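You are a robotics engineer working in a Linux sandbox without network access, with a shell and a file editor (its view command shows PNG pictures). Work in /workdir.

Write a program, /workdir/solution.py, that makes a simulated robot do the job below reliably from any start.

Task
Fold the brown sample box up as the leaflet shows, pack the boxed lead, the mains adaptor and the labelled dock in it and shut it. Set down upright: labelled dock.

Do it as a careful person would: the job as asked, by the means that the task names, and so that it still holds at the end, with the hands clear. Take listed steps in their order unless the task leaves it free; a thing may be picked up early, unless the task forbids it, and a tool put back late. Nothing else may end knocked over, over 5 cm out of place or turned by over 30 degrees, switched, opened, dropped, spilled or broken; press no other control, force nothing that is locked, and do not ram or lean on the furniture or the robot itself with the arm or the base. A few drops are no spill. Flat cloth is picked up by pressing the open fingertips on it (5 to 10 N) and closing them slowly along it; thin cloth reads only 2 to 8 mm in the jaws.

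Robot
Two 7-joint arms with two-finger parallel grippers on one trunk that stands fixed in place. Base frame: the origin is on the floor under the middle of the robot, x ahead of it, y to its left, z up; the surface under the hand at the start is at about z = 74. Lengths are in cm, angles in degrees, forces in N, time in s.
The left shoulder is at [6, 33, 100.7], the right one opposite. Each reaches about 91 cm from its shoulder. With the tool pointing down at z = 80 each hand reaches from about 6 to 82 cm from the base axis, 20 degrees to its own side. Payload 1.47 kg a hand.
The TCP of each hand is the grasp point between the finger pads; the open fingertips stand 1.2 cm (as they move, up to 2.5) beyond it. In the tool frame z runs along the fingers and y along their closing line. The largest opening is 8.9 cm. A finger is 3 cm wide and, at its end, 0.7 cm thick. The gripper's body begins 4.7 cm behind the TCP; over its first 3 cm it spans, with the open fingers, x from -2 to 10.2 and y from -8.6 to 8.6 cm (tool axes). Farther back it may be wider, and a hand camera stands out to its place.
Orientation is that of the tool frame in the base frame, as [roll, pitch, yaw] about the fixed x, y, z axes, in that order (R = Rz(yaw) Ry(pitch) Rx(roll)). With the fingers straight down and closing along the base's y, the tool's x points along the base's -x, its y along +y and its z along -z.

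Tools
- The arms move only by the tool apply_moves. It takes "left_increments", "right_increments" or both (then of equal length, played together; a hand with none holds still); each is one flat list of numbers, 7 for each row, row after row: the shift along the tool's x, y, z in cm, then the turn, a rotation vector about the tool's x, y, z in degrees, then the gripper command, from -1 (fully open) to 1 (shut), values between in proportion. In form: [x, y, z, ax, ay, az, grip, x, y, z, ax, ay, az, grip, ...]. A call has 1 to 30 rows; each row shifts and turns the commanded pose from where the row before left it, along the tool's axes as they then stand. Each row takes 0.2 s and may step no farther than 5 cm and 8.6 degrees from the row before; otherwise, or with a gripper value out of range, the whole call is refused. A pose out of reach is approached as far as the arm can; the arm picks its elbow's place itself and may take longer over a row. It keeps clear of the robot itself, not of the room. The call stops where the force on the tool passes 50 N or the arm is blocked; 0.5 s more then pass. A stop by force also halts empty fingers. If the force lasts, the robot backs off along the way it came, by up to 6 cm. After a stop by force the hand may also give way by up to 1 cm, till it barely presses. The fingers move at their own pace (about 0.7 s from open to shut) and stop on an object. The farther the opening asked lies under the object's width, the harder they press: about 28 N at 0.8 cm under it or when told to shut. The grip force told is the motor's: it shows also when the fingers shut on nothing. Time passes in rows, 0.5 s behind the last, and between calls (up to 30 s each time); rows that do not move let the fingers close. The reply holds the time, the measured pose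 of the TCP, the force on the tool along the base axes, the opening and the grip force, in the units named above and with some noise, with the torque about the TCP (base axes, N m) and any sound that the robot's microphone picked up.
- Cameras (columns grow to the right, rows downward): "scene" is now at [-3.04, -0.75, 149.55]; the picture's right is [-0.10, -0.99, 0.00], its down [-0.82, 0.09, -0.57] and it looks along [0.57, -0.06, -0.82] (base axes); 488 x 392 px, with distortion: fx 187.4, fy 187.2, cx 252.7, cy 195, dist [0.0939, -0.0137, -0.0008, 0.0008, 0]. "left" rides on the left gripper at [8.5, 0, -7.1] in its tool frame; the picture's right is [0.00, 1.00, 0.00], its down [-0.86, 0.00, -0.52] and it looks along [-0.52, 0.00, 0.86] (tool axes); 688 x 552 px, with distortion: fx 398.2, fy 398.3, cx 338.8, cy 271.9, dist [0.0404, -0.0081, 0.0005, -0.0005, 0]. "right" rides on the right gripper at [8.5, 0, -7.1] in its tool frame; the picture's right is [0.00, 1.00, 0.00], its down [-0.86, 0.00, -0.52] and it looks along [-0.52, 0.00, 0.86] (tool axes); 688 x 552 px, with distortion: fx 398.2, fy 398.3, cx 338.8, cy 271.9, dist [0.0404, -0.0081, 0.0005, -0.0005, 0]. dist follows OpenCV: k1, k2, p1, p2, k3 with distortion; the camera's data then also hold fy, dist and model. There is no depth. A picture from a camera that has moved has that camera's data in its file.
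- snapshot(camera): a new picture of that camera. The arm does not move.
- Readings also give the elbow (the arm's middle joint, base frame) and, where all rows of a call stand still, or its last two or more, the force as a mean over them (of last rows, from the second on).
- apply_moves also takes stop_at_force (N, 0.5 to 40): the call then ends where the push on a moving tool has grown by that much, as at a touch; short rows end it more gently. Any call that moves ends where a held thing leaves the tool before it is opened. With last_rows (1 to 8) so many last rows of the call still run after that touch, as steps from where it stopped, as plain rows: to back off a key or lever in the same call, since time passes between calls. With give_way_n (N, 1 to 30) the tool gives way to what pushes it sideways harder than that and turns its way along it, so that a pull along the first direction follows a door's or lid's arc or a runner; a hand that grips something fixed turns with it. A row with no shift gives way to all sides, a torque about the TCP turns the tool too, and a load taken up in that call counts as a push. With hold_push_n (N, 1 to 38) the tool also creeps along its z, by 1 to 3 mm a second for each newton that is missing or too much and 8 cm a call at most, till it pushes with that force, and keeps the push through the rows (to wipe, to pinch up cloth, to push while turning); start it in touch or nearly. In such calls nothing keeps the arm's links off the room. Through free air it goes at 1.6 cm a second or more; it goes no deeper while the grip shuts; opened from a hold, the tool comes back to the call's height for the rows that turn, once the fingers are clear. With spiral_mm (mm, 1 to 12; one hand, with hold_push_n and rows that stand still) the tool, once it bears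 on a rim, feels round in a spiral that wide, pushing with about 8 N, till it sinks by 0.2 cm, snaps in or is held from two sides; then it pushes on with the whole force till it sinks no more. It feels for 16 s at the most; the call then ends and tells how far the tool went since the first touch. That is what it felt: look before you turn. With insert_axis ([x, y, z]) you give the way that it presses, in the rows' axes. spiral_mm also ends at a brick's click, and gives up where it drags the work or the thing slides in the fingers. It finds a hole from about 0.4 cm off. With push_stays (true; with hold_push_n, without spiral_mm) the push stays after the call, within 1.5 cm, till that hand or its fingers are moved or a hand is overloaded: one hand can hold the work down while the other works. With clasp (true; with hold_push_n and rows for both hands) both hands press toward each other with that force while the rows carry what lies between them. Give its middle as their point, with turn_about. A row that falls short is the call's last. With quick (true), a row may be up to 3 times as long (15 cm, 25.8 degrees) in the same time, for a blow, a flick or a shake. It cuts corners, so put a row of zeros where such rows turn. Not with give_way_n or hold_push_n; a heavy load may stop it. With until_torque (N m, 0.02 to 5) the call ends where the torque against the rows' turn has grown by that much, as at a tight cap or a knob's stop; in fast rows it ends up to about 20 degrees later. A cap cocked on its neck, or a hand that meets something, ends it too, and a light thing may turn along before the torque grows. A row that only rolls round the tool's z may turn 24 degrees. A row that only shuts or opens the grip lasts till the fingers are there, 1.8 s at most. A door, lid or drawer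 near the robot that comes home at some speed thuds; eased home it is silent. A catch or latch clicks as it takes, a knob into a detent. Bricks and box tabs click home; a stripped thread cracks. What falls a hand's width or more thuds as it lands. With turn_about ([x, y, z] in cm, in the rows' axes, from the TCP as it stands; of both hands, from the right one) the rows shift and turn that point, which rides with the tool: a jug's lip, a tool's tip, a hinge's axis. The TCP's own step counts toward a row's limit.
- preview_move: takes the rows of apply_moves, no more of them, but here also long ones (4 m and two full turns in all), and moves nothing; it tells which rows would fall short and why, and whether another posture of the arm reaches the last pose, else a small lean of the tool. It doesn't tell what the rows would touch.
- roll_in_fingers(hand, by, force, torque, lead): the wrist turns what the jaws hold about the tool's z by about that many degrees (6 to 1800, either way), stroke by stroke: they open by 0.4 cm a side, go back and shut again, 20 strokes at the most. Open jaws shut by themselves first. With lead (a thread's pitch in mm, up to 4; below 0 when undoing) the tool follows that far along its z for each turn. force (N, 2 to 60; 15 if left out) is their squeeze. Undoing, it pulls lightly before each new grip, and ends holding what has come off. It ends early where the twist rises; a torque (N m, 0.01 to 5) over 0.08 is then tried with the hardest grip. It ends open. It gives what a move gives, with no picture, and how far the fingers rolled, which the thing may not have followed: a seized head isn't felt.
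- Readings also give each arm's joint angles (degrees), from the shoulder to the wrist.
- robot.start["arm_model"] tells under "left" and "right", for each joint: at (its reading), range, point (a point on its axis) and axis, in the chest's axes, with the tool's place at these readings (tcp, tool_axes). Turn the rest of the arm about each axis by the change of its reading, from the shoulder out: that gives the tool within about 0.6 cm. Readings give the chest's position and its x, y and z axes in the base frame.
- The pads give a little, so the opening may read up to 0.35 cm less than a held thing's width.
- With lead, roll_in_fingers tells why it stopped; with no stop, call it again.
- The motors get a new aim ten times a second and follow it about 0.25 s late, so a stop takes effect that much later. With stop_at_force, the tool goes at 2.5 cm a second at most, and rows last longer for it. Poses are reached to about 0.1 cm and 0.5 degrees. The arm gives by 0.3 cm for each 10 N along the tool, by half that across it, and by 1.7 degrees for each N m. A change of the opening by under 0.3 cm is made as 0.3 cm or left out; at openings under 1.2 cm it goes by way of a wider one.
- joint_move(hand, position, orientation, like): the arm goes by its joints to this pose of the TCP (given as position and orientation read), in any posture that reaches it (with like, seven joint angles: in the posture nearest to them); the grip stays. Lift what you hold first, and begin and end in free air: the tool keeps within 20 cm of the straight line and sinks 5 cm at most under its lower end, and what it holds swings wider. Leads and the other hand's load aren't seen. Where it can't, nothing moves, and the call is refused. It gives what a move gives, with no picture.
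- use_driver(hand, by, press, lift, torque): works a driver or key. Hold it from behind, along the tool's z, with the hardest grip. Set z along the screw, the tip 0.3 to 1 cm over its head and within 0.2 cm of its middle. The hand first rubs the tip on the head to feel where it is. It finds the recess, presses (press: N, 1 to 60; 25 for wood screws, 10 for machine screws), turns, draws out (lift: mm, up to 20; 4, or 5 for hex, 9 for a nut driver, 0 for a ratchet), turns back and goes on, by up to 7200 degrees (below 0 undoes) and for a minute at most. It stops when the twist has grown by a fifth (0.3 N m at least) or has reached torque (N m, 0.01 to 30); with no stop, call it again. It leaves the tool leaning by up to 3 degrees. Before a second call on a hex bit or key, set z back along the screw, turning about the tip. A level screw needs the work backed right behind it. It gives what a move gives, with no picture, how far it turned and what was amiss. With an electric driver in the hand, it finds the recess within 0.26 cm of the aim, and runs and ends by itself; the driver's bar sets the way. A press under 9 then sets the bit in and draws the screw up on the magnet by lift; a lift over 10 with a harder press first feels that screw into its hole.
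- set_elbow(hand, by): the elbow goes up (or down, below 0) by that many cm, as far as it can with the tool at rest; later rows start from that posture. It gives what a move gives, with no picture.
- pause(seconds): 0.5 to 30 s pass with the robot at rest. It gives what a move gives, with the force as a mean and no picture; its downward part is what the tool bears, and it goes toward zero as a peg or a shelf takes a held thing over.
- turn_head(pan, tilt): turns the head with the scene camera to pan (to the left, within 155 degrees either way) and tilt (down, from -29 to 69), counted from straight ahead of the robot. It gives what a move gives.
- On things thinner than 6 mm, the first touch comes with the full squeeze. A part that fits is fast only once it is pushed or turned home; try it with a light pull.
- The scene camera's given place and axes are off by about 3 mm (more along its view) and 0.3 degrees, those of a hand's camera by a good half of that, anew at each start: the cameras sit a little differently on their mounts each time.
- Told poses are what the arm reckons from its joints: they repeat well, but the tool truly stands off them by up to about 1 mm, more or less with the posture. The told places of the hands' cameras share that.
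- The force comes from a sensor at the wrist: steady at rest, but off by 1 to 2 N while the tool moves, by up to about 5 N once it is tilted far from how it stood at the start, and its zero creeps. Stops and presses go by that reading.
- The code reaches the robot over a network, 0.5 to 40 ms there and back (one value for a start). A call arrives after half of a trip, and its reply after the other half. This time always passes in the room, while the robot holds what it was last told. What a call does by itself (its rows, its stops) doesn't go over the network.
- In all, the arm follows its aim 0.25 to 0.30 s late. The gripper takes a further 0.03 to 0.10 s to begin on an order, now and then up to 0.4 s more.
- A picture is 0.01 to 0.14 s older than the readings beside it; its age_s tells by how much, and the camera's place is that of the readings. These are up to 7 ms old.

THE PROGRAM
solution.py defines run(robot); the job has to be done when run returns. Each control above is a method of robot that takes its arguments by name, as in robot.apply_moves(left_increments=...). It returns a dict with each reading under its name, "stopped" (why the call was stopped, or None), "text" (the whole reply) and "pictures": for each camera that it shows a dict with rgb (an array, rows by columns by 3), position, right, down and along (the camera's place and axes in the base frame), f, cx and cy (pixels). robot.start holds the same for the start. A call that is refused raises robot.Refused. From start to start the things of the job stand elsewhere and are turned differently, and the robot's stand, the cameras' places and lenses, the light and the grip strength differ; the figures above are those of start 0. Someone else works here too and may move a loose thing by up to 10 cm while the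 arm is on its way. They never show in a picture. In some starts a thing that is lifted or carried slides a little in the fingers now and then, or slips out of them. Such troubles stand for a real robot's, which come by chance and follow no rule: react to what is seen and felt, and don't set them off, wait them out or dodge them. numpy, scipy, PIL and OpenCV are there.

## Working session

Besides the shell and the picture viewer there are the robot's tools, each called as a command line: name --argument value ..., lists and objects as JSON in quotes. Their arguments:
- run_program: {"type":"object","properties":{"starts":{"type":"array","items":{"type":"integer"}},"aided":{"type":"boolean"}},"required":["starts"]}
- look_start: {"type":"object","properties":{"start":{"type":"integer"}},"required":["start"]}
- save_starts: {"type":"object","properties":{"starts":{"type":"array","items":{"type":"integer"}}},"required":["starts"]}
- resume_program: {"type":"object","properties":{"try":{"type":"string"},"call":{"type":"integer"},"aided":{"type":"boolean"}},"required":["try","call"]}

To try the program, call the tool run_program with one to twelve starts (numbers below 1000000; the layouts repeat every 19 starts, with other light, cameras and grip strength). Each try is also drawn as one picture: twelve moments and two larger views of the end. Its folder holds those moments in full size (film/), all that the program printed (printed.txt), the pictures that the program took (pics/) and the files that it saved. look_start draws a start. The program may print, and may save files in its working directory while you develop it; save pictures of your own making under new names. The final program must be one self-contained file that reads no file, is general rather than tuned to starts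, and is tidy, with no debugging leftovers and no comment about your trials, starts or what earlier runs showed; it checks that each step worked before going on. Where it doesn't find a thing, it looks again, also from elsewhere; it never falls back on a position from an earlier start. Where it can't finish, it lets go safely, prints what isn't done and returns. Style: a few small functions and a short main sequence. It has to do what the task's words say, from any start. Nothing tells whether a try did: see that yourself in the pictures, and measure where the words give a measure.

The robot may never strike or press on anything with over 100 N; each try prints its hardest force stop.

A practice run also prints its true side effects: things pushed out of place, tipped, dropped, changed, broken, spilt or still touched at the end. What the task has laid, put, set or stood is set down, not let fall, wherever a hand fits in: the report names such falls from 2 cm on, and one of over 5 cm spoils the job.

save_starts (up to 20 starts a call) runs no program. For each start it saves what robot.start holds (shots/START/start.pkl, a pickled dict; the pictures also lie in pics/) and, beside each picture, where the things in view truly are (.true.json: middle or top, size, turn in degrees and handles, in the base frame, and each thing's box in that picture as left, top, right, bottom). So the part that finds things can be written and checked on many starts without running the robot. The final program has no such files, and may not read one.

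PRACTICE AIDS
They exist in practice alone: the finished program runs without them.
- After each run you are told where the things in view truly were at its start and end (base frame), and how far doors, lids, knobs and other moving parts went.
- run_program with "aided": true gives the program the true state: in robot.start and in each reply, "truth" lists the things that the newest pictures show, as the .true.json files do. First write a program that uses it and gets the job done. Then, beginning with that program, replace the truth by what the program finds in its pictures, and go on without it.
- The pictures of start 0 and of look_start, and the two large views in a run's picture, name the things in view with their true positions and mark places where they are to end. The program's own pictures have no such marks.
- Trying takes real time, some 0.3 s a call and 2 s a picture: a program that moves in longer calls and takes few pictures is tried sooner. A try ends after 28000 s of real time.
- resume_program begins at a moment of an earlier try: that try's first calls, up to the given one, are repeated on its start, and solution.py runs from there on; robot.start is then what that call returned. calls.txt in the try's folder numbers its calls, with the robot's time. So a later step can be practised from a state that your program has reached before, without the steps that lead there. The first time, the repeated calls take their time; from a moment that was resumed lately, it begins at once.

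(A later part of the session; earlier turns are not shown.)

```bash
cd /workdir && cat src/c_arms.py src/d_job.py
```

```text
# ---------------------------------------------------------------- arms

OPEN = 8.89
CLEAR = TABLE + 18              # height of the TCP at which a hand may travel
PARK = {"left": ((40, 58, 102), (-36, 0, 0, 90, 0, 85, -36)), "right": ((54, -31, 102), (2, 3, 0, 105, 0, 70, 2))}


def reach(opening):
    """How far the fingertips stand beyond the TCP."""
    return np.sqrt(5.5 ** 2 - (3.5465 - (OPEN - opening) / 2) ** 2) - 2.99


def moved(pose, shift=0, turn=np.eye(3), pivot=0):
    """A pose (position, axes, opening) turned about a pivot and shifted."""
    return pivot + shift + turn @ (pose[0] - pivot), turn @ pose[1], pose[2]


def opened(pose, opening):
    return pose[0], pose[1], opening


def backed(pose, distance):
    return moved(pose, -distance * pose[1][:, 2])


def between(start, end, share):
    turn = Rotation.from_matrix(start[1].T @ end[1]).as_rotvec()
    axes = start[1] @ Rotation.from_rotvec(share * turn).as_matrix()
    return start[0] + share * (end[0] - start[0]), axes, start[2] + share * (end[2] - start[2])


def increment(start, end):
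    turn = Rotation.from_matrix(start[1].T @ end[1]).as_rotvec(degrees=True)
    return np.r_[start[1].T @ (end[0] - start[0]), turn, np.clip(1 - 2 * end[2] / OPEN, -1, 1)]


class Arms:
    """Moves the hands through poses in the base frame."""

    def __init__(self, robot):
        self.robot, self.reading, self.heard = robot, dict(robot.start), ""
        self.aim = {hand: (*self.measured(hand), OPEN) for hand in PARK}

    def call(self, control, **arguments):
        try:
            reply = getattr(self.robot, control)(**arguments)
        except self.robot.Refused as refusal:
            raise Trouble(f"{control} was refused: {refusal}") from None
        self.reading = {**{k: v for k, v in self.reading.items() if "mean" not in k}, **reply}
        return reply

    def measured(self, hand):
        axes = Rotation.from_euler("xyz", self.reading[hand + "_orientation"], degrees=True).as_matrix()
        return np.array(self.reading[hand + "_position"], float), axes

    def force(self, hand):
        return np.array(self.reading.get(hand + "_mean force", self.reading[hand + "_force"]), float)

    def sync(self, *hands):
        for hand in hands:
            self.aim[hand] = (*self.measured(hand), self.aim[hand][2])

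    def rows(self, frames, step, turn):
        rows, last = [], self.aim
        for frame in frames:
            sizes = [abs(increment(last[hand], pose)) for hand, pose in frame.items()]
            count = int(max(max(np.linalg.norm(s[:3]) / step, np.linalg.norm(s[3:6]) / turn) for s in sizes) - 1e-6) + 1
            rows += [{hand: between(last[hand], pose, (i + 1) / count) for hand, pose in frame.items()} for i in range(count)]
            last = frame
        return rows

    def play(self, frames, step=3.0, turn=8.0, settle=0, carrying=False, **options):
        """Go through frames ({hand: pose}). True where the touch asked for in the options ended the move."""
        rows, self.heard = self.rows(frames + frames[-1:] * settle, step, turn), ""
        while rows:
            hands, poses = list(rows[0]), [self.aim] + rows[:30]
            increments = {hand + "_increments": np.ravel([increment(a[hand], b[hand]) for a, b in zip(poses, poses[1:])]).tolist()
                          for hand in hands}
            reply = self.call("apply_moves", **increments, **options)
            stopped, short = reply["stopped"] or "", re.search(".*out of reach.*", reply["text"])
            self.heard += "".join(re.findall("heard:.*", reply["text"]))
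            row = re.search(r"row (\d+)", stopped)
            done = min(int(row[1]) if row else 30, len(rows), 30)
            self.aim.update(rows[done - 1])
            rows = rows[done:]
            if stopped or short or "hold_push_n" in options:
                self.sync(*hands)
            if "as much as was asked" in stopped:
                return True
            if short or stopped and (carrying or "left the tool" not in stopped):
                raise Trouble(stopped or short[0])
            if stopped:
                rows = self.rows(rows or [poses[-1]], step, turn)
        return False

    def move(self, hand, *poses, **options):
        return self.play([{hand: pose} for pose in poses], **options)

    def grip(self, hand, opening):
        self.move(hand, opened(self.aim[hand], opening), settle=3)

    def rise(self, hand):
        if self.aim[hand][0][2] < CLEAR - 2:
            self.move(hand, moved(self.aim[hand], (CLEAR - self.aim[hand][0][2]) * Z), settle=1)
            self.sync(hand)

    def travel(self, hand, goal):
        """Up, across and down; a wide turn goes by way of the camera pointing ahead."""
        self.rise(hand)
        start = self.aim[hand]
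        over = moved(goal, max(start[0][2] - goal[0][2], CLEAR - goal[0][2], 0) * Z)
        via = [((start[0] + over[0]) / 2, down(X), goal[2])] if start[1][:, 0] @ goal[1][:, 0] < -0.3 else []
        self.move(hand, *via, over, goal, step=4, settle=1)

    def press(self, hand, pose, force):
        """Set the fingertips down on what lies just under `pose` and leave them pushing straight down."""
        self.travel(hand, moved(pose, 7 * Z))
        self.move(hand, pose, step=0.5, stop_at_force=10)
        if self.measured(hand)[0][2] > pose[0][2] + 1.5:
            raise Trouble("something is in the fingers' way")
        self.move(hand, self.aim[hand], settle=7 + 8 * (force > 30), hold_push_n=force, push_stays=True, insert_axis=(-self.aim[hand][1][2]).tolist())

    def park(self, *hands):
        for hand in hands:
            if self.reading[hand + "_finger_force"] > 5 and self.reading[hand + "_opening"] > 0.15:
                self.grip(hand, min(self.reading[hand + "_opening"] + 2, OPEN))
            self.rise(hand)
        for hand in hands:
            position, posture = PARK[hand]
            if np.linalg.norm(self.aim[hand][0] - position) > 2:
                if self.aim[hand][0][2] < position[2] - 6:
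                    self.move(hand, moved(self.aim[hand], (position[2] - self.aim[hand][0][2]) * Z))
                self.call("joint_move", hand=hand, position=list(position), orientation=[180, 0, 0], like=list(posture))
                self.sync(hand)


# ---------------------------------------------------------------- the robot at the box

class Job(Arms):
    """The arms together with what is known of the box and the table."""

    def __init__(self, robot):
        super().__init__(robot)
        self.state, self.shapes, self.postures = new_state(), [], []
        self.edge = self.tray = self.tray_end = None

    @property
    def far(self):
        """The sign of v on the side of the box away from the robot."""
        return -np.sign(self.state["yaw"])

    def hand(self, end):
        """The hand at the front (1) or back (-1) end of the box."""
        return "left" if end * self.state["yaw"] > 0 else "right"

    def end(self, hand):
        return 1 if hand == self.hand(1) else -1

    def point(self, point):
        origin, box = placed(self.state)
        return origin + box @ point

    def axis(self, direction):
        return placed(self.state)[1] @ direction

    def pose(self, point, axes, opening=0.0, spot=(0, 0, 0)):
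        """The pose that puts `spot` (tool axes, from the middle of the fingertips) at `point` (box axes)."""
        axes = self.axis(axes)
        return self.point(point) - axes @ (spot + reach(opening) * Z), axes, opening

    def finger(self, u, z, lean=0, opening=0.0, forward=0.0):
        """On the centre line, the jaws closing along u, the wrist leaning toward the front."""
        return self.pose((u, 0, z), rot(Y, lean) @ down(self.far * Y), opening, (0, self.far * forward, 0))

    def view(self, camera):
        view = View(camera, self.call("snapshot", camera=camera)["pictures"][camera])
        view.mask["card"][:, :int(((self.edge or 9) - MAP_CORNER[0]) / MAP_STEP)] = 0
        return view

    def above(self, hand, u, camera=None):
        camera = self.end(hand) * X if camera is None else camera
        self.travel(hand, self.pose((u, 0, 24), down(camera)))
        return self.view(hand)

    def fits(self, *views, free=()):
        """Fit the box to the views, trying the shapes that it may have now; a bad fit changes nothing."""
        state = dict(self.state)
        good = fit_box(views, state, [self.postures, self.shapes], free)
        self.state.update(state if good else {})
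        return good

    def check(self, *views, free=()):
        if not self.fits(*views, free=free):
            raise Trouble("the box is not where it was")

    def look(self, hand, u):
        """Measure the box from a hand above it and from the head."""
        self.check(self.above(hand, u), self.view("scene"))

    def survey(self):
        """With the hands out of the way, search the whole table for the box and the tray."""
        self.park("left", "right")
        for pan, tilt in ((8, 55), (25, 50), (-10, 60)):
            self.call("turn_head", pan=pan, tilt=tilt)
            view = self.view("scene")
            self.state = search_box(view, self.state, self.postures, range(0, 360, 5) if self.edge is None else range(-40, 41, 5))
            marks = table_marks(view)
            if marks and self.fits(view):
                self.edge, self.tray, self.tray_end = marks
                return
        raise Trouble("the box or the tray is not to be seen")

    def insist(self, action, tries=3):
        """Repeat an action till it tells that its result shows; after trouble, find the box anew."""
        for attempt in range(tries):
            try:
                if action(attempt):
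                    return
                trouble = Trouble("it does not stay as it should")
            except Trouble as error:
                trouble = error
                self.survey()
            print("Not yet:", trouble)
        raise trouble

    def station(self, name):
        """Where the middle of the base is to lie, so that the hands reach and the card stays off the tray."""
        lid_to_tray = self.state["yaw"] > 0
        near = max(43.5, self.edge + 21.5)
        y = max(25, self.tray_end + 40) if lid_to_tray else max(21, self.tray_end + 26)
        lid_y, pack_y = (y, max(22, self.tray_end + 34)) if lid_to_tray else (self.tray_end + 18,) * 2
        return np.array({"near": (near, y), "work": (min(near, 53), y), "lid": (near, lid_y),
                         "pack": (max(43, self.edge + 7), pack_y)}[name])

    def astray(self, station, slack=1):
        """The shift and the turn that would bring the box to a station; None if it is there."""
        shift = np.r_[self.station(station) - (self.state["x"], self.state["y"]), 0]
        turn = 90 * np.sign(self.state["yaw"]) - self.state["yaw"]
        return (shift, turn) if max(abs(shift[0]) / 1.4, abs(shift[1]) / 2, abs(turn) / 4) > slack else None

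    def drag(self, hands, shift, turn, **options):
        middle = self.point((0, 0, 0))
        frames = [{hand: moved(self.aim[hand], share * shift, rot(Z, share * turn), middle) for hand in hands}
                  for share in np.linspace(0, 1, 7)[1:]]
        self.play(frames, step=0.7, turn=2, settle=1, **options)
        self.state.update(x=middle[0] + shift[0], y=middle[1] + shift[1], yaw=self.state["yaw"] + turn)

    def slide_to(self, station, slack=1):
        """Draw the card over the table, a fingertip on each of its ends."""
        for _ in range(4):
            if not (way := self.astray(station, slack)):
                return
            for end, places in ((1, (19, 12, -2) if self.state["front"] < 5 else (-2,)), (-1, (-34, -29, -24, -19))):
                u = next((u for u in places if self.point((u, 0, 0))[0] > self.edge + 4), places[-1])
                self.pin(self.hand(end), self.finger(u, 0.8, 15 * end), 12)
            self.drag(PARK, *way, hold_push_n=12)
            self.survey()
        raise Trouble("the card does not slide to its place")

    def tipped(self, pose, angle):
        """A pose turned about the crease of the back wall, as the base rises."""
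        return moved(pose, turn=rot(self.axis(Y), -angle), pivot=self.point((-8.65, 0, HALF)))

    def take_front_wall(self):
        """Pinch the double front wall with the left hand and set the base flat."""
        self.park("right")
        self.look("left", 5 * self.end("left"))
        grip, tilt = self.finger(8.3, 2.5, opening=3.5), self.state["base"]
        self.travel("left", backed(self.tipped(grip, tilt), 6.5))
        if self.move("left", self.tipped(grip, tilt), step=0.5, stop_at_force=8):
            raise Trouble("the fingers missed the front wall")
        self.grip("left", 0.3)
        if not 0.5 < self.reading["left_opening"] < 1.6:
            raise Trouble("the front wall is not in the fingers")
        self.move("left", *[self.tipped(opened(grip, 0.3), angle) for angle in np.linspace(tilt, 0, 5)], step=1.5)
        self.state["base"] = 0

    def carry_to(self, station, flat=False):
        """Move the standing box by its front wall."""
        for _ in range(3):
            if not self.astray(station) and not (flat and self.state["base"] > 2):
                return
            self.take_front_wall()
            if way := self.astray(station):
                self.drag(["left"], *way)
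            self.grip("left", 3)
            self.survey()
        raise Trouble("the box does not come to its place")

    def pin(self, hand, pose, force):
        """Press with one hand, the other making room first."""
        other = self.hand(-self.end(hand))
        if self.end(other) * self.axis(X) @ (self.aim[other][0] - pose[0]) < 18:
            self.park(other)
        self.press(hand, pose, force)

    def hold(self, hand, u, force, v=0):
        """Pin the card to the table, leaning away from the other hand."""
        end = self.end(hand)
        self.pin(hand, self.pose((u, v, 0.7), rot(Y, 30 * end) @ down(end * X), spot=(1.6, 0, 0)), force)


class Panel:
    """A panel that lies on the table, worked by the back of the shut fingers."""

    def __init__(self, job, hand, crease, outward, length):
        self.job, self.hand, self.crease, self.outward, self.length = job, hand, np.array([*crease, 0]), outward, length
        self.axes = down(job.end(hand) * X if outward[1] else job.far * Y)
        self.back = -0.6 * np.sign(self.axes[:, 1] @ outward) * Y

    def at(self, r, z):
        return self.job.pose(self.crease + r * self.outward + z * Z, self.axes, spot=self.back)

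    def arc(self, angle):
        """The pose that holds the panel at this angle: by its edge while it is low, later by its face."""
        if angle < 90:
            r, z = self.length * cs(angle)
            return self.at(r + HALF + 0.3, max(0.5, z - 1.5))
        return self.at(*((0, HALF) + min(5, self.length - 0.6) * cs(angle) + HALF * cs(angle - 90)))

    def corner(self, side):
        position, axes, _ = self.job.aim[self.hand]
        return position + axes @ (self.back + 1.6 * side * X + reach(0) * Z)

    def prise(self, push=10):
        """Push on the edge, rock the finger so that a corner gets under it, and lift till the crease gives."""
        job, hand = self.job, self.hand
        outward, along = job.axis(self.outward), job.axis(self.axes[:, 0])
        swivel = np.cross(along, outward)
        corner = job.point(self.crease + (self.length + 0.9) * self.outward) - 1.6 * along
        start = moved(self.at(self.length + 0.9, 0.5), turn=rot(swivel, 5), pivot=corner)
        job.travel(hand, moved(start, 7 * Z))
        if job.move(hand, start, step=0.5, stop_at_force=8):
            raise Trouble("something is in the fingers' way")
        job.move(hand, start, settle=1)
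        zero = job.force(hand)
        on_table = {"hold_push_n": float(np.clip(4 + zero[2], 1, 8))}
        job.move(hand, moved(start, -0.4 * Z), settle=3, **on_table)
        for stroke in range(8):
            felt = job.force(hand) - zero
            lack = push - (felt @ outward - 0.4 * felt[2])
            if lack < 1.5:
                break
            job.move(hand, moved(job.aim[hand], -(min(0.6, 0.06 * lack) if stroke else 0.9) * outward), step=0.1, settle=1, **on_table)
        job.move(hand, moved(job.aim[hand], 0.1 * Z, rot(np.cross(Z, along), 10), self.corner(1)), turn=2.5)
        job.move(hand, moved(job.aim[hand], 0.1 * Z + 0.25 * outward, rot(swivel, -10), self.corner(-1)), turn=2.5)
        first = np.degrees(0.6 / self.length)
        shifts = [self.length * (cs(angle) - cs(first)) @ np.array([outward, Z]) for angle in np.linspace(first, 53, 16)[1:]]
        job.move(hand, *[moved(job.aim[hand], shift) for shift in shifts], step=0.6)
        job.move(hand, moved(job.aim[hand], 4 * outward), step=1, settle=1)
        job.sync(hand)

    def sweep(self, top):
        """Get behind the lifted edge and push the panel up to `top`."""
        job, hand = self.job, self.hand
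        job.travel(hand, self.at(self.length + 1, 1.2))
        job.move(hand, *map(self.arc, np.arange(25, top, 5)), self.arc(top), step=1, settle=2)

    def fold(self, top):
        """Bend the panel past where it is to rest, let the crease take, and draw the finger off."""
        self.sweep(top)
        self.job.call("pause", seconds=5)
        self.job.move(self.hand, *map(self.arc, np.linspace(top, 90, 4)), self.at(2, 6), self.at(2, 11), step=2)
```

```bash
cd /workdir && cat src/e_steps.py
```

```text
# ---------------------------------------------------------------- folding

def find_box(job):
    """Find the blank, lay it along the table's edge and learn from it how the cameras sit."""
    def action(_):
        job.slide_to("near")
        views = [job.view("scene")]
        for hand, u in zip(PARK, (2, -22) if job.state["yaw"] > 0 else (-14, 14)):
            views += [job.above(hand, u, camera) for camera in (X, job.far * Y, -X)]
            job.park(hand)
        job.check(*views, free={(camera, i): error for camera in MOUNT_ERROR for i, error in enumerate(MOUNT_ERROR[camera])})
        return True
    job.survey()
    job.insist(action)


def bend(job, name, panel, prepare, top, wanted, along=()):
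    """Prise a flat panel up and fold it, farther each time, till it rests at the wanted angle."""
    def action(attempt):
        prepare()
        job.look(panel.hand, panel.crease[0])
        if job.state[name] < 10:
            panel.prise()
        panel.fold(top + min(2 * max(wanted + 2 - job.state[name], 0), 8) * (job.state[name] > 45))
        job.look(panel.hand, panel.crease[0])
        return job.state[name] >= wanted - 2 * attempt
    job.shapes = [{name: angle, **{other: -15 * (angle > 70) for other in along}} for angle in (0, 20, 40, 55, 70, 80, 90)]
    job.insist(action, 4)


def fold_sides(job):
    end = job.end("left")
    for s, station in ((-job.far, "near"), (job.far, "work")):
        def prepare():
            job.slide_to(station)
            job.hold("right", -5 * end, 26)
        panel = Panel(job, "left", (3 * end, 11.15 * s), s * Y, 6.35)
        bend(job, ("side", s), panel, prepare, 160, 85, [("ear", e, s) for e in (1, -1)])


def fold_ear(job, e, s, station):
    """Take an ear between the fingers from above and swing it in."""
    def fork(angle, height, opening):
        """The farther the swing, the more the fingers lean in, or the ear would lever its side wall out."""
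        swing = np.clip((angle - 40) / 80, 0, 1)
        up, lean = (np.array([0, *(cs(job.state["side", s] * (1 - swing) + end * swing) * (s, 1))]) for end in (90, 97))
        tip = (8.32 * e, 11.15 * s, HALF) + 4 * rot(up, -e * s * angle) @ (e * X) + height * up
        camera = -s * job.far * rot(lean, -e * s * angle) @ (e * X)
        return job.pose(tip, np.c_[camera, np.cross(camera, lean), -lean], opening)

    def action(_):
        job.slide_to(station, 1.5)
        job.hold("right", -28 if job.state["yaw"] > 0 else 20, 15, -6 * s)
        job.look("left", 6 * e)
        angle = min(job.state["ear", e, s], 60)
        job.travel("left", fork(angle, 9, 5.5))
        if job.move("left", fork(angle, 3.5, 5.5), step=0.5, stop_at_force=8):
            raise Trouble("the fingers missed the ear")
        job.move("left", fork(angle, 3.5, 0.6), settle=4)
        job.move("left", *[fork(a, 3.5, 0.6) for a in np.linspace(angle, 145, 22)], settle=2)
        job.call("pause", seconds=6)
        job.move("left", *[fork(a, 3.5, 0.6) for a in np.linspace(145, 83, 9)], fork(83, 3.5, 2), fork(83, 11, 2), step=2)
        job.look("left", 6 * e)
        return job.state["ear", e, s] > 60
    job.shapes = [{("ear", e, s): angle} for angle in (83, 25, 10, -5, -20, -35)]
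    job.insist(action)


def fold_ears(job):
    for s, station in ((job.far, "work"), (-job.far, "near")):
        for e in (job.end("left"), job.end("right")):
            fold_ear(job, e, s, station)


def roll_inner_wall(job, hand):
    """With one finger outside the front wall, roll the inner wall down with the other and press its tabs home."""
    def outside(angle):
        return job.finger(*((8.65, HALF) + 5.1 * cs(angle) + HALF * cs(angle - 90)), 30, 8.8, 4.4)

    def rolled(angle):
        (u, z), lean = (7.9, 6.5) + 4 * cs(angle) + HALF * cs(angle - 90), (260 - angle) / 4
        opening = (8.9 - u) / cs(lean)[0]
        return job.finger(8.9, z - opening * cs(lean)[1], lean, opening, opening / 2)

    def slanted(z, opening):
        return job.pose((8.3, 2 * job.far, z), rot(X, 30 * job.far) @ down(job.far * Y), opening)

    start = min(job.state["front"], 60) - 12
    job.travel(hand, backed(outside(start), 9))
    job.move(hand, outside(start), step=1.5)
    job.move(hand, *map(outside, np.linspace(start, 88, 12)), job.finger(8.95, 5.1, 30, 5.8, 2.9), step=0.5, settle=3)
    jammed = job.move(hand, *map(rolled, range(180, 261, 5)), step=0.2, turn=2, settle=1, stop_at_force=18)
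    if jammed or job.reading[hand + "_opening"] > 3:
        raise Trouble("the inner wall catches on the ears")
    job.move(hand, moved(slanted(2.6, 1.9), job.axis(-0.4 * X)), step=0.5, turn=4, settle=1)
    job.move(hand, slanted(2.4, 1.0), settle=3)
    zero, z, push = job.force(hand), 1.9, 0
    while z > -1.5 and push < 43 and "click" not in job.heard:
        z -= 0.3 if push < 30 else 0.2
        job.move(hand, slanted(z, 1.0 if push < 18 else PINCH if push < 40 else 0.3), step=0.15, settle=2 + DWELL * (push > 30))
        push = np.linalg.norm(job.force(hand) - zero)
    job.move(hand, slanted(2.2, 0.3), settle=1)
    job.move(hand, slanted(2.2, 3.5), settle=3)


def seat_wall_top(job):
    job.pin(job.hand(1), job.finger(7.9, 7.3), 36)
    job.rise(job.hand(1))


def fold_front(job):
    hand = job.hand(1)
    panel = Panel(job, hand, (8.65, 0), X, 12.95)

    def prepare():
        job.slide_to("near", 3)
        job.hold(job.hand(-1), -4, 24)
        job.look(hand, 14)

    def raise_wall(_):
        prepare()
        if job.state["front"] < 5:
            panel.prise()
        panel.sweep(80)
        circle = [job.finger(*((8.6, 6.6) + 5 * cs(angle))) for angle in range(90, 219, 8)]
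        job.move(hand, *circle, step=0.4, settle=2, stop_at_force=20)
        reached = np.argmin([np.linalg.norm(pose[0] - job.aim[hand][0]) for pose in circle])
        job.move(hand, *circle[reached::-2], job.finger(14, 13), step=1.5)
        job.look(hand, 14)
        return job.state["front"] > 35 and job.state["top"] + job.state["inner"] > 55

    def roll(attempt):
        if attempt:
            prepare()
        if job.state["inner"] < 85:
            roll_inner_wall(job, hand)
            job.look(hand, 8)
        return job.state["front"] > 80

    stages = ((0, 0, 0), (10, 5, 0), (45, 8, 4), (52, 31, 55), (52, 37, 70), (90, 80, 100))
    job.shapes = [dict(zip(("front", "top", "inner"), angles)) for angles in stages]
    job.insist(raise_wall)
    job.insist(roll, 4)
    seat_wall_top(job)
    job.state.update(front=90, top=90, inner=90)


def fold_back(job):
    """Tip the box back by its front wall, so that the table bends the back wall up."""
    def action(_):
        job.take_front_wall()
        tipped = [job.tipped(job.aim["left"], angle) for angle in range(0, 81, 5)]
        job.move("left", *tipped, step=1.5)
        job.call("pause", seconds=4)
        job.move("left", *tipped[::-1], step=1.5, settle=1)
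        job.grip("left", 3)
        job.survey()
        return job.state["back"] > 6
    job.shapes = []
    job.postures = [{"base": tipped * angle, "back": angle} for tipped in (0, 1) for angle in (0.1, 6, 12, 18, 25, 33)]
    job.insist(action)


def bend_lid(job):
    """Bend the flap and the wings while the front hand pins the lid."""
    def pin(station, u, lean):
        job.carry_to(station)
        job.pin(job.hand(1), job.finger(u, 0.8, lean), 25)

    hand = job.hand(-1)
    bend(job, "flap", Panel(job, hand, (-31.26, 0), -X, 5.44), lambda: pin("lid", -23, 40), 102, 52)
    for s, station in ((-job.far, "lid"), (job.far, "pack")):
        bend(job, ("wing", s), Panel(job, hand, (-25.2, 10.7 * s), s * Y, 5.6), lambda: pin(station, -17.5, 25), 158, 87)
```

```bash
cd /workdir && cat src/f_pack.py; cat extra.py; cat mk.py
```

```text
# ---------------------------------------------------------------- packing

def sight(job, item, pose):
    """Look for an item from a pose of the right hand; if it shows, note where it lies."""
    job.travel("right", pose)
    found = {**job.state, **item}
    seen = fit_item(job.view("right"), found) > 0.55
    item.update({key: found[key] for key in ("x", "y", "yaw") if seen})
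    return seen


def grasp_pose(item, height):
    camera = np.r_[cs((item["yaw"] + 110) % 180 - 110), 0]
    opening = item["size"][0][1] + 2.2
    return np.array([item["x"], item["y"], TABLE + height + reach(opening)]), down(camera), opening


def locate(job, item):
    """Search the tray, the box and the table between them, and end over the item with the jaws square to it."""
    box = job.point((0, 0, 0))[:2]
    for x, y in (job.tray, (job.tray + box) / 2, box - (0, 8), job.tray + (10, 0), job.tray - (10, 0)):
        if sight(job, item, (np.array([x, y, TABLE + 28]), rot(Y, -20) @ down(X), OPEN)):
            for _ in range(3):
                place = np.array([item["x"], item["y"]])
                if not sight(job, item, grasp_pose(item, 16)):
                    break
                if np.linalg.norm(place - (item["x"], item["y"])) < 1.5:
                    return
    raise Trouble("it is not to be seen")


def pick(job, item):
    width = item["size"][0][1]
    job.move("right", grasp_pose(item, 8))
    if job.move("right", grasp_pose(item, 0.9), step=0.5, stop_at_force=5):
        raise Trouble("the fingers came down on something")
    job.grip("right", width - 0.5)
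    if abs(job.reading["right_opening"] - width) > 0.8 or job.reading["right_finger_force"] < 6:
        raise Trouble("the fingers missed it")


def set_down(job, goal):
    """Lower what the right hand holds till it stands, and let go."""
    if not job.move("right", moved(goal, 1.2 * Z), step=0.5, stop_at_force=4, carrying=True):
        job.move("right", moved(goal, -0.6 * Z), step=0.12, stop_at_force=3, carrying=True)
    job.grip("right", job.reading["right_opening"] + 1.4)


def pack_item(job, colour, size, place):
    item = {"colour": colour, "size": size, "x": job.tray[0], "y": job.tray[1], "yaw": 0.0}

    def action(_):
        locate(job, item)
        pick(job, item)
        start = job.aim["right"]
        goal = lambda: job.pose((place[0], job.far * place[1], 0.8), down(job.end("left") * X), start[2])
        lift = (max(solid[..., 2].max() for solid in box_solids(job.state)) - TABLE + 1.5) * Z
        halfway = ((start[0] + goal()[0]) / 2 + lift, down(np.r_[cs(45), 0]), start[2])
        job.move("right", moved(start, lift), halfway, moved(goal(), lift), step=2, turn=6, settle=1, carrying=True)
        job.fits(job.view("scene"))
        job.move("right", moved(goal(), lift), carrying=True)
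        set_down(job, goal())
        if not sight(job, item, moved(job.aim["right"], 16 * Z)):
            return False
        return np.linalg.norm(goal()[0][:2] - (item["x"], item["y"])) < 2
    job.insist(action, 4)


def pack(job):
    job.shapes = []
    job.survey()
    job.carry_to("pack", flat=True)
    for name, item in ITEMS.items():
        print("Packing the", name)
        pack_item(job, *item)


# ---------------------------------------------------------------- shutting

def raise_lid(job):
    """Swing the lid up by its near wing, so that it comes to rest high enough for a finger to get under it."""
    hand, s = job.hand(-1), -job.far
    job.park(job.hand(1))
    job.look(hand, -22)
    flat = job.pose((-22.4, s * (10.7 + 3.4 * cs(job.state["wing", s])[0]), 3.6), rot(Y, -45) @ down(X))
    at = lambda angle, opening: opened(job.tipped(flat, -angle), opening)
    rest = job.state["back"]
    job.travel(hand, backed(at(rest, 4), 8))
    if job.move(hand, at(rest, 4), step=0.5, stop_at_force=8):
        raise Trouble("the fingers missed the wing")
    job.grip(hand, 0)
    job.move(hand, *[at(angle, 0) for angle in np.linspace(rest, 82, 16)], step=1.5)
    job.call("pause", seconds=3)
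    job.move(hand, *[at(angle, 0) for angle in np.linspace(82, 32, 11)], step=1.5)
    job.grip(hand, 3)
    job.move(hand, backed(job.aim[hand], 14))


def close_lid(job):
    """The back hand turns the lid over; the front hand keeps the box from sliding and tucks the flap in."""
    front, back = job.hand(1), job.hand(-1)

    def ahead(u, z):
        return job.pose((u, 0, z), rot(Y, 30) @ down(X), 7, (-1.6, 0, 0))

    def behind(wall, lid, along, lean=55):
        point = (-8.65, HALF) + 6.3 * cs(180 - wall) + along * cs(180 - wall - lid) + HALF * cs(270 - wall - lid)
        return job.finger(*point, -lean, forward=0.6)

    def on_flap(lid, flap, along):
        return ahead(*((-8.65, 6.45) + 16.31 * cs(90 - lid) + along * cs(90 - lid - flap) + HALF * cs(180 - lid - flap)))

    job.travel(front, ahead(13, 5.3))
    job.move(front, ahead(8.9, 5.3), step=1)
    job.travel(back, job.finger(-35, 9, -47, forward=0.6))
    job.move(back, job.finger(-34, 2.7, -47, forward=0.6), job.finger(-29, 2.7, -47, forward=0.6), step=1.5)
    job.move(back, *[behind(wall, 0, 14, 47) for wall in np.linspace(15, 55, 6)],
             *[behind(wall, 0, along) for wall, along in np.linspace((55, 14), (90, 6), 7)], step=1.2, settle=1)
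    job.move(back, *[behind(91, lid, 6 + max(lid - 36, 0) / 10) for lid in range(5, 56, 5)], step=0.4, settle=1)
    job.move(front, ahead(12.5, 5.5), ahead(12.5, 15.5), on_flap(60, 35, 4.3), step=2, settle=1)
    tuck = ((60, 58, 4.3), (61, 70, 4.1), (62, 82, 3.9), (63, 94, 3.7), (65, 105, 3.5), (70, 105, 3.3), (75, 105, 3.1))
    job.play([{front: on_flap(*stage), back: behind(91, stage[0] - 3, 2 + stage[0] / 10)} for stage in tuck], step=0.25, settle=2)
    job.move(front, ahead(12, 9), ahead(12, 5.3), ahead(9, 5.3), step=1.5)
    if job.move(back, *[behind(91, lid, 9.5 + (lid - 72) / 4.5, 55 - (lid - 72) / 1.2) for lid in (78, 83, 87, 89)], step=0.3, stop_at_force=14):
        raise Trouble("the lid catches on something")
    job.move(back, job.aim[back], settle=15, hold_push_n=12, insert_axis=(-job.aim[back][1][2]).tolist())
    job.rise(back)
    job.move(front, ahead(14, 6))
    job.park(back)


def shut(job):
    def action(_):
        if job.state["back"] < 18:
            raise_lid(job)
        job.look(job.hand(1), 5)
        if job.state["back"] < 12:
            return False
        close_lid(job)
        job.look(job.hand(1), 5)
        return job.state["lid"] > 84
    job.postures = [{"base": 0, "back": back, "lid": lid, "flap": 87 if lid > 80 else 60} for back, lid in
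                    ((90, 91), (90, 75), (88, 58), (75, 45), (60, 30), (45, 20), (33, 0), (25, 0), (18, 0), (12, 0), (5, 0))]
    job.insist(action, 4)
    seat_wall_top(job)
    job.survey()
    if job.state["lid"] < 80:
        raise Trouble("the lid has sprung open")


STEPS = {"finding the blank": find_box, "folding the sides": fold_sides, "folding the ears": fold_ears,
         "folding the front wall": fold_front, "folding the back wall": fold_back,
         "bending the flap and the wings": bend_lid, "packing": pack, "shutting the lid": shut}


def run(robot):
    job, left_to_do = Job(robot), list(STEPS)
    try:
        for name, step in STEPS.items():
            step(job)
            left_to_do.remove(name)
        print("The box is folded, packed and shut.")
    except Trouble as trouble:
        print(f"Not done: {', '.join(left_to_do)} ({trouble}).")
        with contextlib.suppress(Trouble):
            job.park("left", "right")
_m = re.search(r"start(\d+)", os.getcwd()); START = int(_m[1]) if _m else -1
PINCH, DWELL = (0.7, 0.3)[START % 2], (12, 0)[START // 2 % 2]
def shirt(job):
    job.survey()
    job.robot.snapshot(camera="scene")
    job.above("left", -25, X)
    job.pin("left", job.finger(-4, 0.8, -15), 15)
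    job.view("scene")
    for i in range(4):
        job.drag(["left"], np.array([-1.2, -3.5, 0]), 0, hold_push_n=15)
    job.survey()
    job.above("left", -30, X)
def plan():
    return [shirt] if START in (6, 9) else list(STEPS.values())
"""mk.py final | mk.py PLAN_EXPR [run_dir call]  -> solution.py"""
import sys,glob
src=''.join(open(f).read() for f in sorted(glob.glob('src/*.py')))
if sys.argv[1]!='final':
    call,data=0,None
    if len(sys.argv)>2:
        call=int(sys.argv[3]); data=open(glob.glob(f'runs/{sys.argv[2]}*/cp_{call:03d}.pkl')[0],'rb').read()
    plan=sys.argv[1]
    if ':' in plan and 'lambda' not in plan: plan=f'list(STEPS.values())[{plan}]'
    extra=open('extra.py').read() if glob.glob('extra.py') else ''
    src+=open('dev.py').read()+extra+f'\nRESUME_CALL, RESUME = {call}, {data!r}\nPLAN = lambda: {plan}\n'
compile(src,'solution.py','exec'); open('solution.py','w').write(src)
```

```bash
cd /workdir && cat dev.py; cat dry.py; ls runs | tail -20; nproc
```

```text
# ================================================================ development wrapper (not in the final file)
import os, pickle, sys, time, traceback
np.set_printoptions(precision=1, suppress=True, linewidth=200)
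LOG = open("log.txt", "w", buffering=1)
TRUE = {"side": "%s side", "wing": "%s lid wing", "front": "front wall", "top": "wall top", "inner": "inner wall",
        "back": "back wall", "lid": "lid", "flap": "lid flap"}
def true_name(k):
    lr = lambda s: "right" if s > 0 else "left"
    if isinstance(k, str): return TRUE.get(k)
    if k[0] == "ear": return f"{lr(k[2])} {'front' if k[1] > 0 else 'back'} ear"
    return TRUE[k[0]] % lr(k[1])
def short(k): return k[:2] if isinstance(k, str) else k[0][0] + "".join("+" if x > 0 else "-" for x in k[1:])
def log(*a): print(*a, file=LOG)
def where():
    f, n = sys._getframe(), []
    while f: n.append(f.f_code.co_name); f = f.f_back
    skip = ("play", "move", "insist", "action", "run", "<module>", "<lambda>", "call", "where", "control", "dev_insist", "_run", "dev_fits", "<listcomp>", "dev_main")
    n = n[:n.index("run")] if "run" in n else n
    return "<".join([x for x in n if x not in skip][:3])
class Proxy:
    def __init__(s, robot, n):
        s.robot, s.start, s.Refused, s.n, s.T, s.t = robot, robot.start, robot.Refused, n, {}, 0
        s.note(robot.start)
    def note(s, r):
        t = r.get("truth", []); t = t if isinstance(t, list) else t["things"]
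        for x in t: s.T[x["name"].replace("brown sample box ", "")] = x
        s.t = r.get("t", s.t)
    def changes(s):
        out, seen = [], s.__dict__.setdefault("seen", {})
        for k in PANELS:
            t = s.T.get(true_name(k), {}).get("now")
            if t is not None and abs(t - seen.get(k, 0)) >= 1: seen[k] = t; out.append(f"{short(k)}={t:.0f}")
        for k, t in s.T.items():
            if "now" not in t and "centre" in t:
                p = np.array([*t["centre"], t.get("yaw", 0), t.get("tilt", 0)])
                if k not in seen: seen[k] = p
                if max(abs(p - seen[k]) / (0.4, 0.4, 0.4, 3, 3)) > 1: seen[k] = p; out.append(f"{k.split()[-1]}{p}")
        return "{" + " ".join(out) + "}" if out else ""
    def __getattr__(s, name):
        def control(**k):
            try: r = getattr(s.robot, name)(**k)
            except s.Refused as e:
                log("REFUSED", name, where(), e); raise
            s.n += 1; s.note(r)
            w = where(); hands = [h for h in PARK if h + "_increments" in k or k.get("hand") == h]
            txt = " ".join(f"{h[0]}{np.array(r[h + '_position'])} F{np.array(r.get(h + '_mean force', r[h + '_force']))} w{r[h + '_opening']:.1f}/{r[h + '_finger_force']:.0f}"
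                           + (f" q{np.round(r[h + '_joint angles']).astype(int)} e{np.array(r[h + '_elbow'])}" if name != "apply_moves" or w.startswith("travel") else "") for h in hands)
            odd = [l for l in r.get("text", "").split("\n") if l and not l.startswith(("t:", "left_", "right_", "chest", "head", "stopped", "STOPPED", "stops so far", "truth", "taken")) and "joints allow" not in l]
            log(f"{s.n} {s.t:.0f}s {name[:5]} {k.get('camera', '')} {where()} {txt}", s.changes(), "STOP " + r["stopped"] if r.get("stopped") else "", "!! " + " | ".join(odd)[:300] if odd else "")
            return r
        return control
def compare(job, state):
    T = job.robot.T; b = T.get("brown sample box")
    out = f"({state['x']:.1f},{state['y']:.1f},{state['yaw']:.1f})"
    if b: out += f" err({state['x'] - b['centre'][0]:.1f},{state['y'] - b['centre'][1]:.1f},{wrap(state['yaw'] - b['yaw'] + 90):.1f}) tilt {state['base']:.0f}/{b['tilt']}"
    for k in PANELS:
        if k == "base": continue
        t = T.get(true_name(k), {}).get("now")
        if abs(state[k]) > 0.5 or t and abs(t) > 1.5: out += f" {short(k)}={state[k]:.0f}" + (f"/{t:.0f}" if t is not None else "")
    return out
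_fit_box, _refine, _insist, _fit_item, _run = fit_box, refine, Job.insist, fit_item, run
JOB, FITTED = [], []
def refine(*a):
    FITTED.append(_refine(*a)); return FITTED[-1]
def fit_box(views, state, doubts, free=()):
    before, t0 = dict(state), time.time()
    good = _fit_box(views, state, doubts, free)
    job = JOB[0]
    pickle.dump(dict(before=before, after=state, doubts=doubts, free=free, views=[v.n for v in views], truth=job.robot.T), open(f"fit_{job.robot.n:03d}.pkl", "wb"))
    log("   FIT" if good else "   BADFIT", f"{FITTED[-1]:.0f}cm {time.time() - t0:.1f}s", compare(job, state))
    if free: log("   mounts", np.round(100 * np.array([state[k] for k in dict(free)])).astype(int))
    return good
def fit_item(view, state):
    score = _fit_item(view, state)
    name = [k for k in ITEMS if ITEMS[k][0] == state["colour"]][0]; t = JOB[0].robot.T.get(name)
    log("   ITEM", name, f"score {score:.2f} ({state['x']:.1f},{state['y']:.1f},{state['yaw']:.0f})", t and (t["centre"], t["yaw"], t["tilt"]))
    return score
_view = Job.view
def dev_view(job, camera):
    v = _view(job, camera); v.n = (job.robot.n, camera); return v
Job.view = dev_view
def checkpoint(job, tag):
    data = {k: v for k, v in vars(job).items() if k not in ("robot", "reading")}
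    pickle.dump(data, open(f"cp_{job.robot.n:03d}.pkl", "wb")); log(f"== CP {job.robot.n} {tag}")
def dev_insist(job, action, *a):
    checkpoint(job, where()); return _insist(job, action, *a)
Job.insist = dev_insist
_print = print
def print(*a, **k):
    _print(*a, **k)
    if "file" not in k: _print("## ", *a, file=LOG)
    if a and a[0] == "Not yet:":
        FAILS.append(1)
        if len(FAILS) >= MAXFAIL: raise RuntimeError("too many")
FAILS, MAXFAIL = [], 3
def run(robot):
    log(os.getcwd(), sys.argv, [k for k in robot.start if "left" not in k and "right" not in k])
    job = Job(Proxy(robot, RESUME_CALL)); JOB.append(job)
    if RESUME: vars(job).update(pickle.loads(RESUME))
    try:
        for step in PLAN():
            checkpoint(job, "STEP " + step.__name__); step(job)
        print("DONE")
    except Trouble as trouble:
        print("TROUBLE", trouble); log(traceback.format_exc()[-900:])
    except Exception:
        print(traceback.format_exc()[-300:]); log(traceback.format_exc()[-1500:])
    checkpoint(job, "END")
    for c in ("scene",): job.view(c)
    print(f"t={job.robot.t:.0f} calls={job.robot.n}", compare(job, job.state))
"""kinematic dry run of the real program on all layouts: reach + code errors"""
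import sys,glob,json,pickle
exec(''.join(open(f).read() for f in sorted(glob.glob('src/*.py'))))
Rot=Rotation
def unit(v): v=np.array(v,float); return v/np.linalg.norm(v)
exec(open('kin.py').read())
np.set_printoptions(precision=1,suppress=True,linewidth=200)
EDGE=dict(zip(range(19),[30,25,25,30,20,20,19,30,20,19,40,40,24,20,30,30,29,25,20]))
YT=dict(zip(range(19),[-18,-17,-22,-27,-19,-16,-12,-13,-22,-8,-16,-17,-16,-15,-11,-13,-14,-24,-15]))
class Fake:
    class Refused(Exception): pass
    def __init__(s,i):
        s.start=pickle.load(open(f'shots/{i}/start.pkl','rb')); s.K={h:Kin(s.start,h) for h in PARK}; s.t=0; s.bad={}; s.calls=0; s.pics=0
        s.q={h:np.radians(s.start[h+'_joint angles']) for h in PARK}; s.w={h:OPEN for h in PARK}
        s.P={h:(np.array(s.start[h+'_position']),Rot.from_euler('xyz',s.start[h+'_orientation'],degrees=True).as_matrix()) for h in PARK}
    def reply(s,dt=0):
        s.t+=dt; s.calls+=1; r={'stopped':None,'text':''}
        for h in PARK: r.update({h+'_position':s.P[h][0],h+'_orientation':Rot.from_matrix(s.P[h][1]).as_euler('xyz',degrees=True),h+'_force':[0,0,0],h+'_opening':max(s.w[h],0.9 if s.w[h]>0.2 else 0),h+'_finger_force':20})
        return r
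    def note(s,h,e):
        if e>0.3:
            f=sys._getframe(); n=[]
            while f: n.append(f"{f.f_code.co_name}"); f=f.f_back
            k=h[0]+':'+'<'.join(x for x in n[3:] if x not in('play','move','insist','action','run','<module>','<lambda>'))
            if e>s.bad.get(k,(0,))[0]: s.bad[k]=(round(e,1),s.P[h][0].round(0),np.degrees(s.q[h]).round(0))
    def apply_moves(s,**k):
        for h in PARK:
            if h+'_increments' not in k: continue
            rows=np.reshape(k[h+'_increments'],(-1,7)); assert len(rows)<=30
            for j,r in enumerate(rows):
                assert np.linalg.norm(r[:3])<=5 and np.linalg.norm(r[3:6])<=8.6,r
                p,R=s.P[h]; s.P[h]=(p+R@r[:3],R@Rot.from_rotvec(r[3:6],degrees=True).as_matrix()); s.w[h]=(1-r[6])*OPEN/2
                if j%4==3 or j==len(rows)-1:
                    s.q[h],e=s.K[h].ik(*s.P[h],s.q[h],pull=0.05,n=12); s.note(h,e)
        return s.reply(0.2*len(rows)+0.5)
    def joint_move(s,hand,position,orientation,like):
        s.P[hand]=(np.array(position,float),Rot.from_euler('xyz',orientation,degrees=True).as_matrix()); s.q[hand],e=s.K[hand].ik(*s.P[hand],np.radians(like))
        if VERB: print(hand,np.degrees(s.q[hand]),e)
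        return s.reply(3)
    def pause(s,seconds): return s.reply(seconds)
    def turn_head(s,**k): return s.reply(0.5)
VERB=0; PINCH,DWELL=0.7,0
def view(s,c): s.robot.pics+=1
Job.view=view
def fits(s,*v,free=()): return True
Job.fits=fits
def survey(s):
    s.park('left','right'); s.robot.pics+=1
    if s.edge is None:
        B=T['brown sample box']; s.state.update(x=B['centre'][0],y=B['centre'][1],yaw=wrap(B['yaw']-90)); s.edge,s.tray,s.tray_end=EDGE[I],np.array(T['mains adaptor']['centre'][:2]),YT[I]
Job.survey=survey
def after(obj,name,fn):
    f=getattr(obj,name) if obj else globals()[name]
    def g(*a,**k): r=f(*a,**k); fn(*a); return r
    g.__code__=g.__code__.replace(co_name='<lambda>')
    setattr(obj,name,g) if obj else globals().__setitem__(name,g)
after(Panel,'fold',lambda p,top:p.job.state.update({k:(58 if k=='flap' else 90) for k in list(p.job.shapes[0])[:1]}))
def bumped(j,h,*p):
    if j.shapes and len(j.shapes[0])==1 and list(j.shapes[0])[0][0]=='ear' and abs(p[-1][2]-2)<.01: j.state.update(j.shapes[0])
after(Job,'move',bumped)
after(Panel,'sweep',lambda p,top:top==80 and p.job.state.update(front=52,top=31,inner=55))
after(None,'roll_inner_wall',lambda j,h:j.state.update(front=90,top=80,inner=100))
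after(Job,'take_front_wall',lambda j:j.state.update(back=10))
after(None,'raise_lid',lambda j:j.state.update(back=28))
after(None,'close_lid',lambda j:j.state.update(back=90,lid=91))
def fit_item(v,it):
    k=[k for k in ITEMS if ITEMS[k][0]==it['colour']][0]; p=R_.P['right'][0]; t=T[k]
    if p[1]>YT[I]+5: it.update(x=p[0],y=p[1])
    else: it.update(x=t['centre'][0],y=t['centre'][1],yaw=t['yaw']+90*(k=='labelled dock'))
    return 1
for I in map(int,sys.argv[1:]):
    T={t['name']:t for f in('scene','right') for t in json.load(open(f'shots/{I}/pics/000_{f}.true.json'))['things']}
    R_=Fake(I); out=[]; _print=print; print=lambda *a:out.append(a); run(R_); print=_print
    print(I,'t=%d calls=%d pics=%d'%(R_.t,R_.calls,R_.pics),[o for o in out if o[0]!='Packing the'])
    for k,v in R_.bad.items(): print('    ',k,*v)
028_start18
029_start18
030_start18
031_start5
031_start7
032_start5
033_start5
034_start5
035_start5
036_start5
037_start5
038_start5
039_start5
040_start5
041_start5
041_start6
042_start10
042_start11
042_start5
042_start8
2
```

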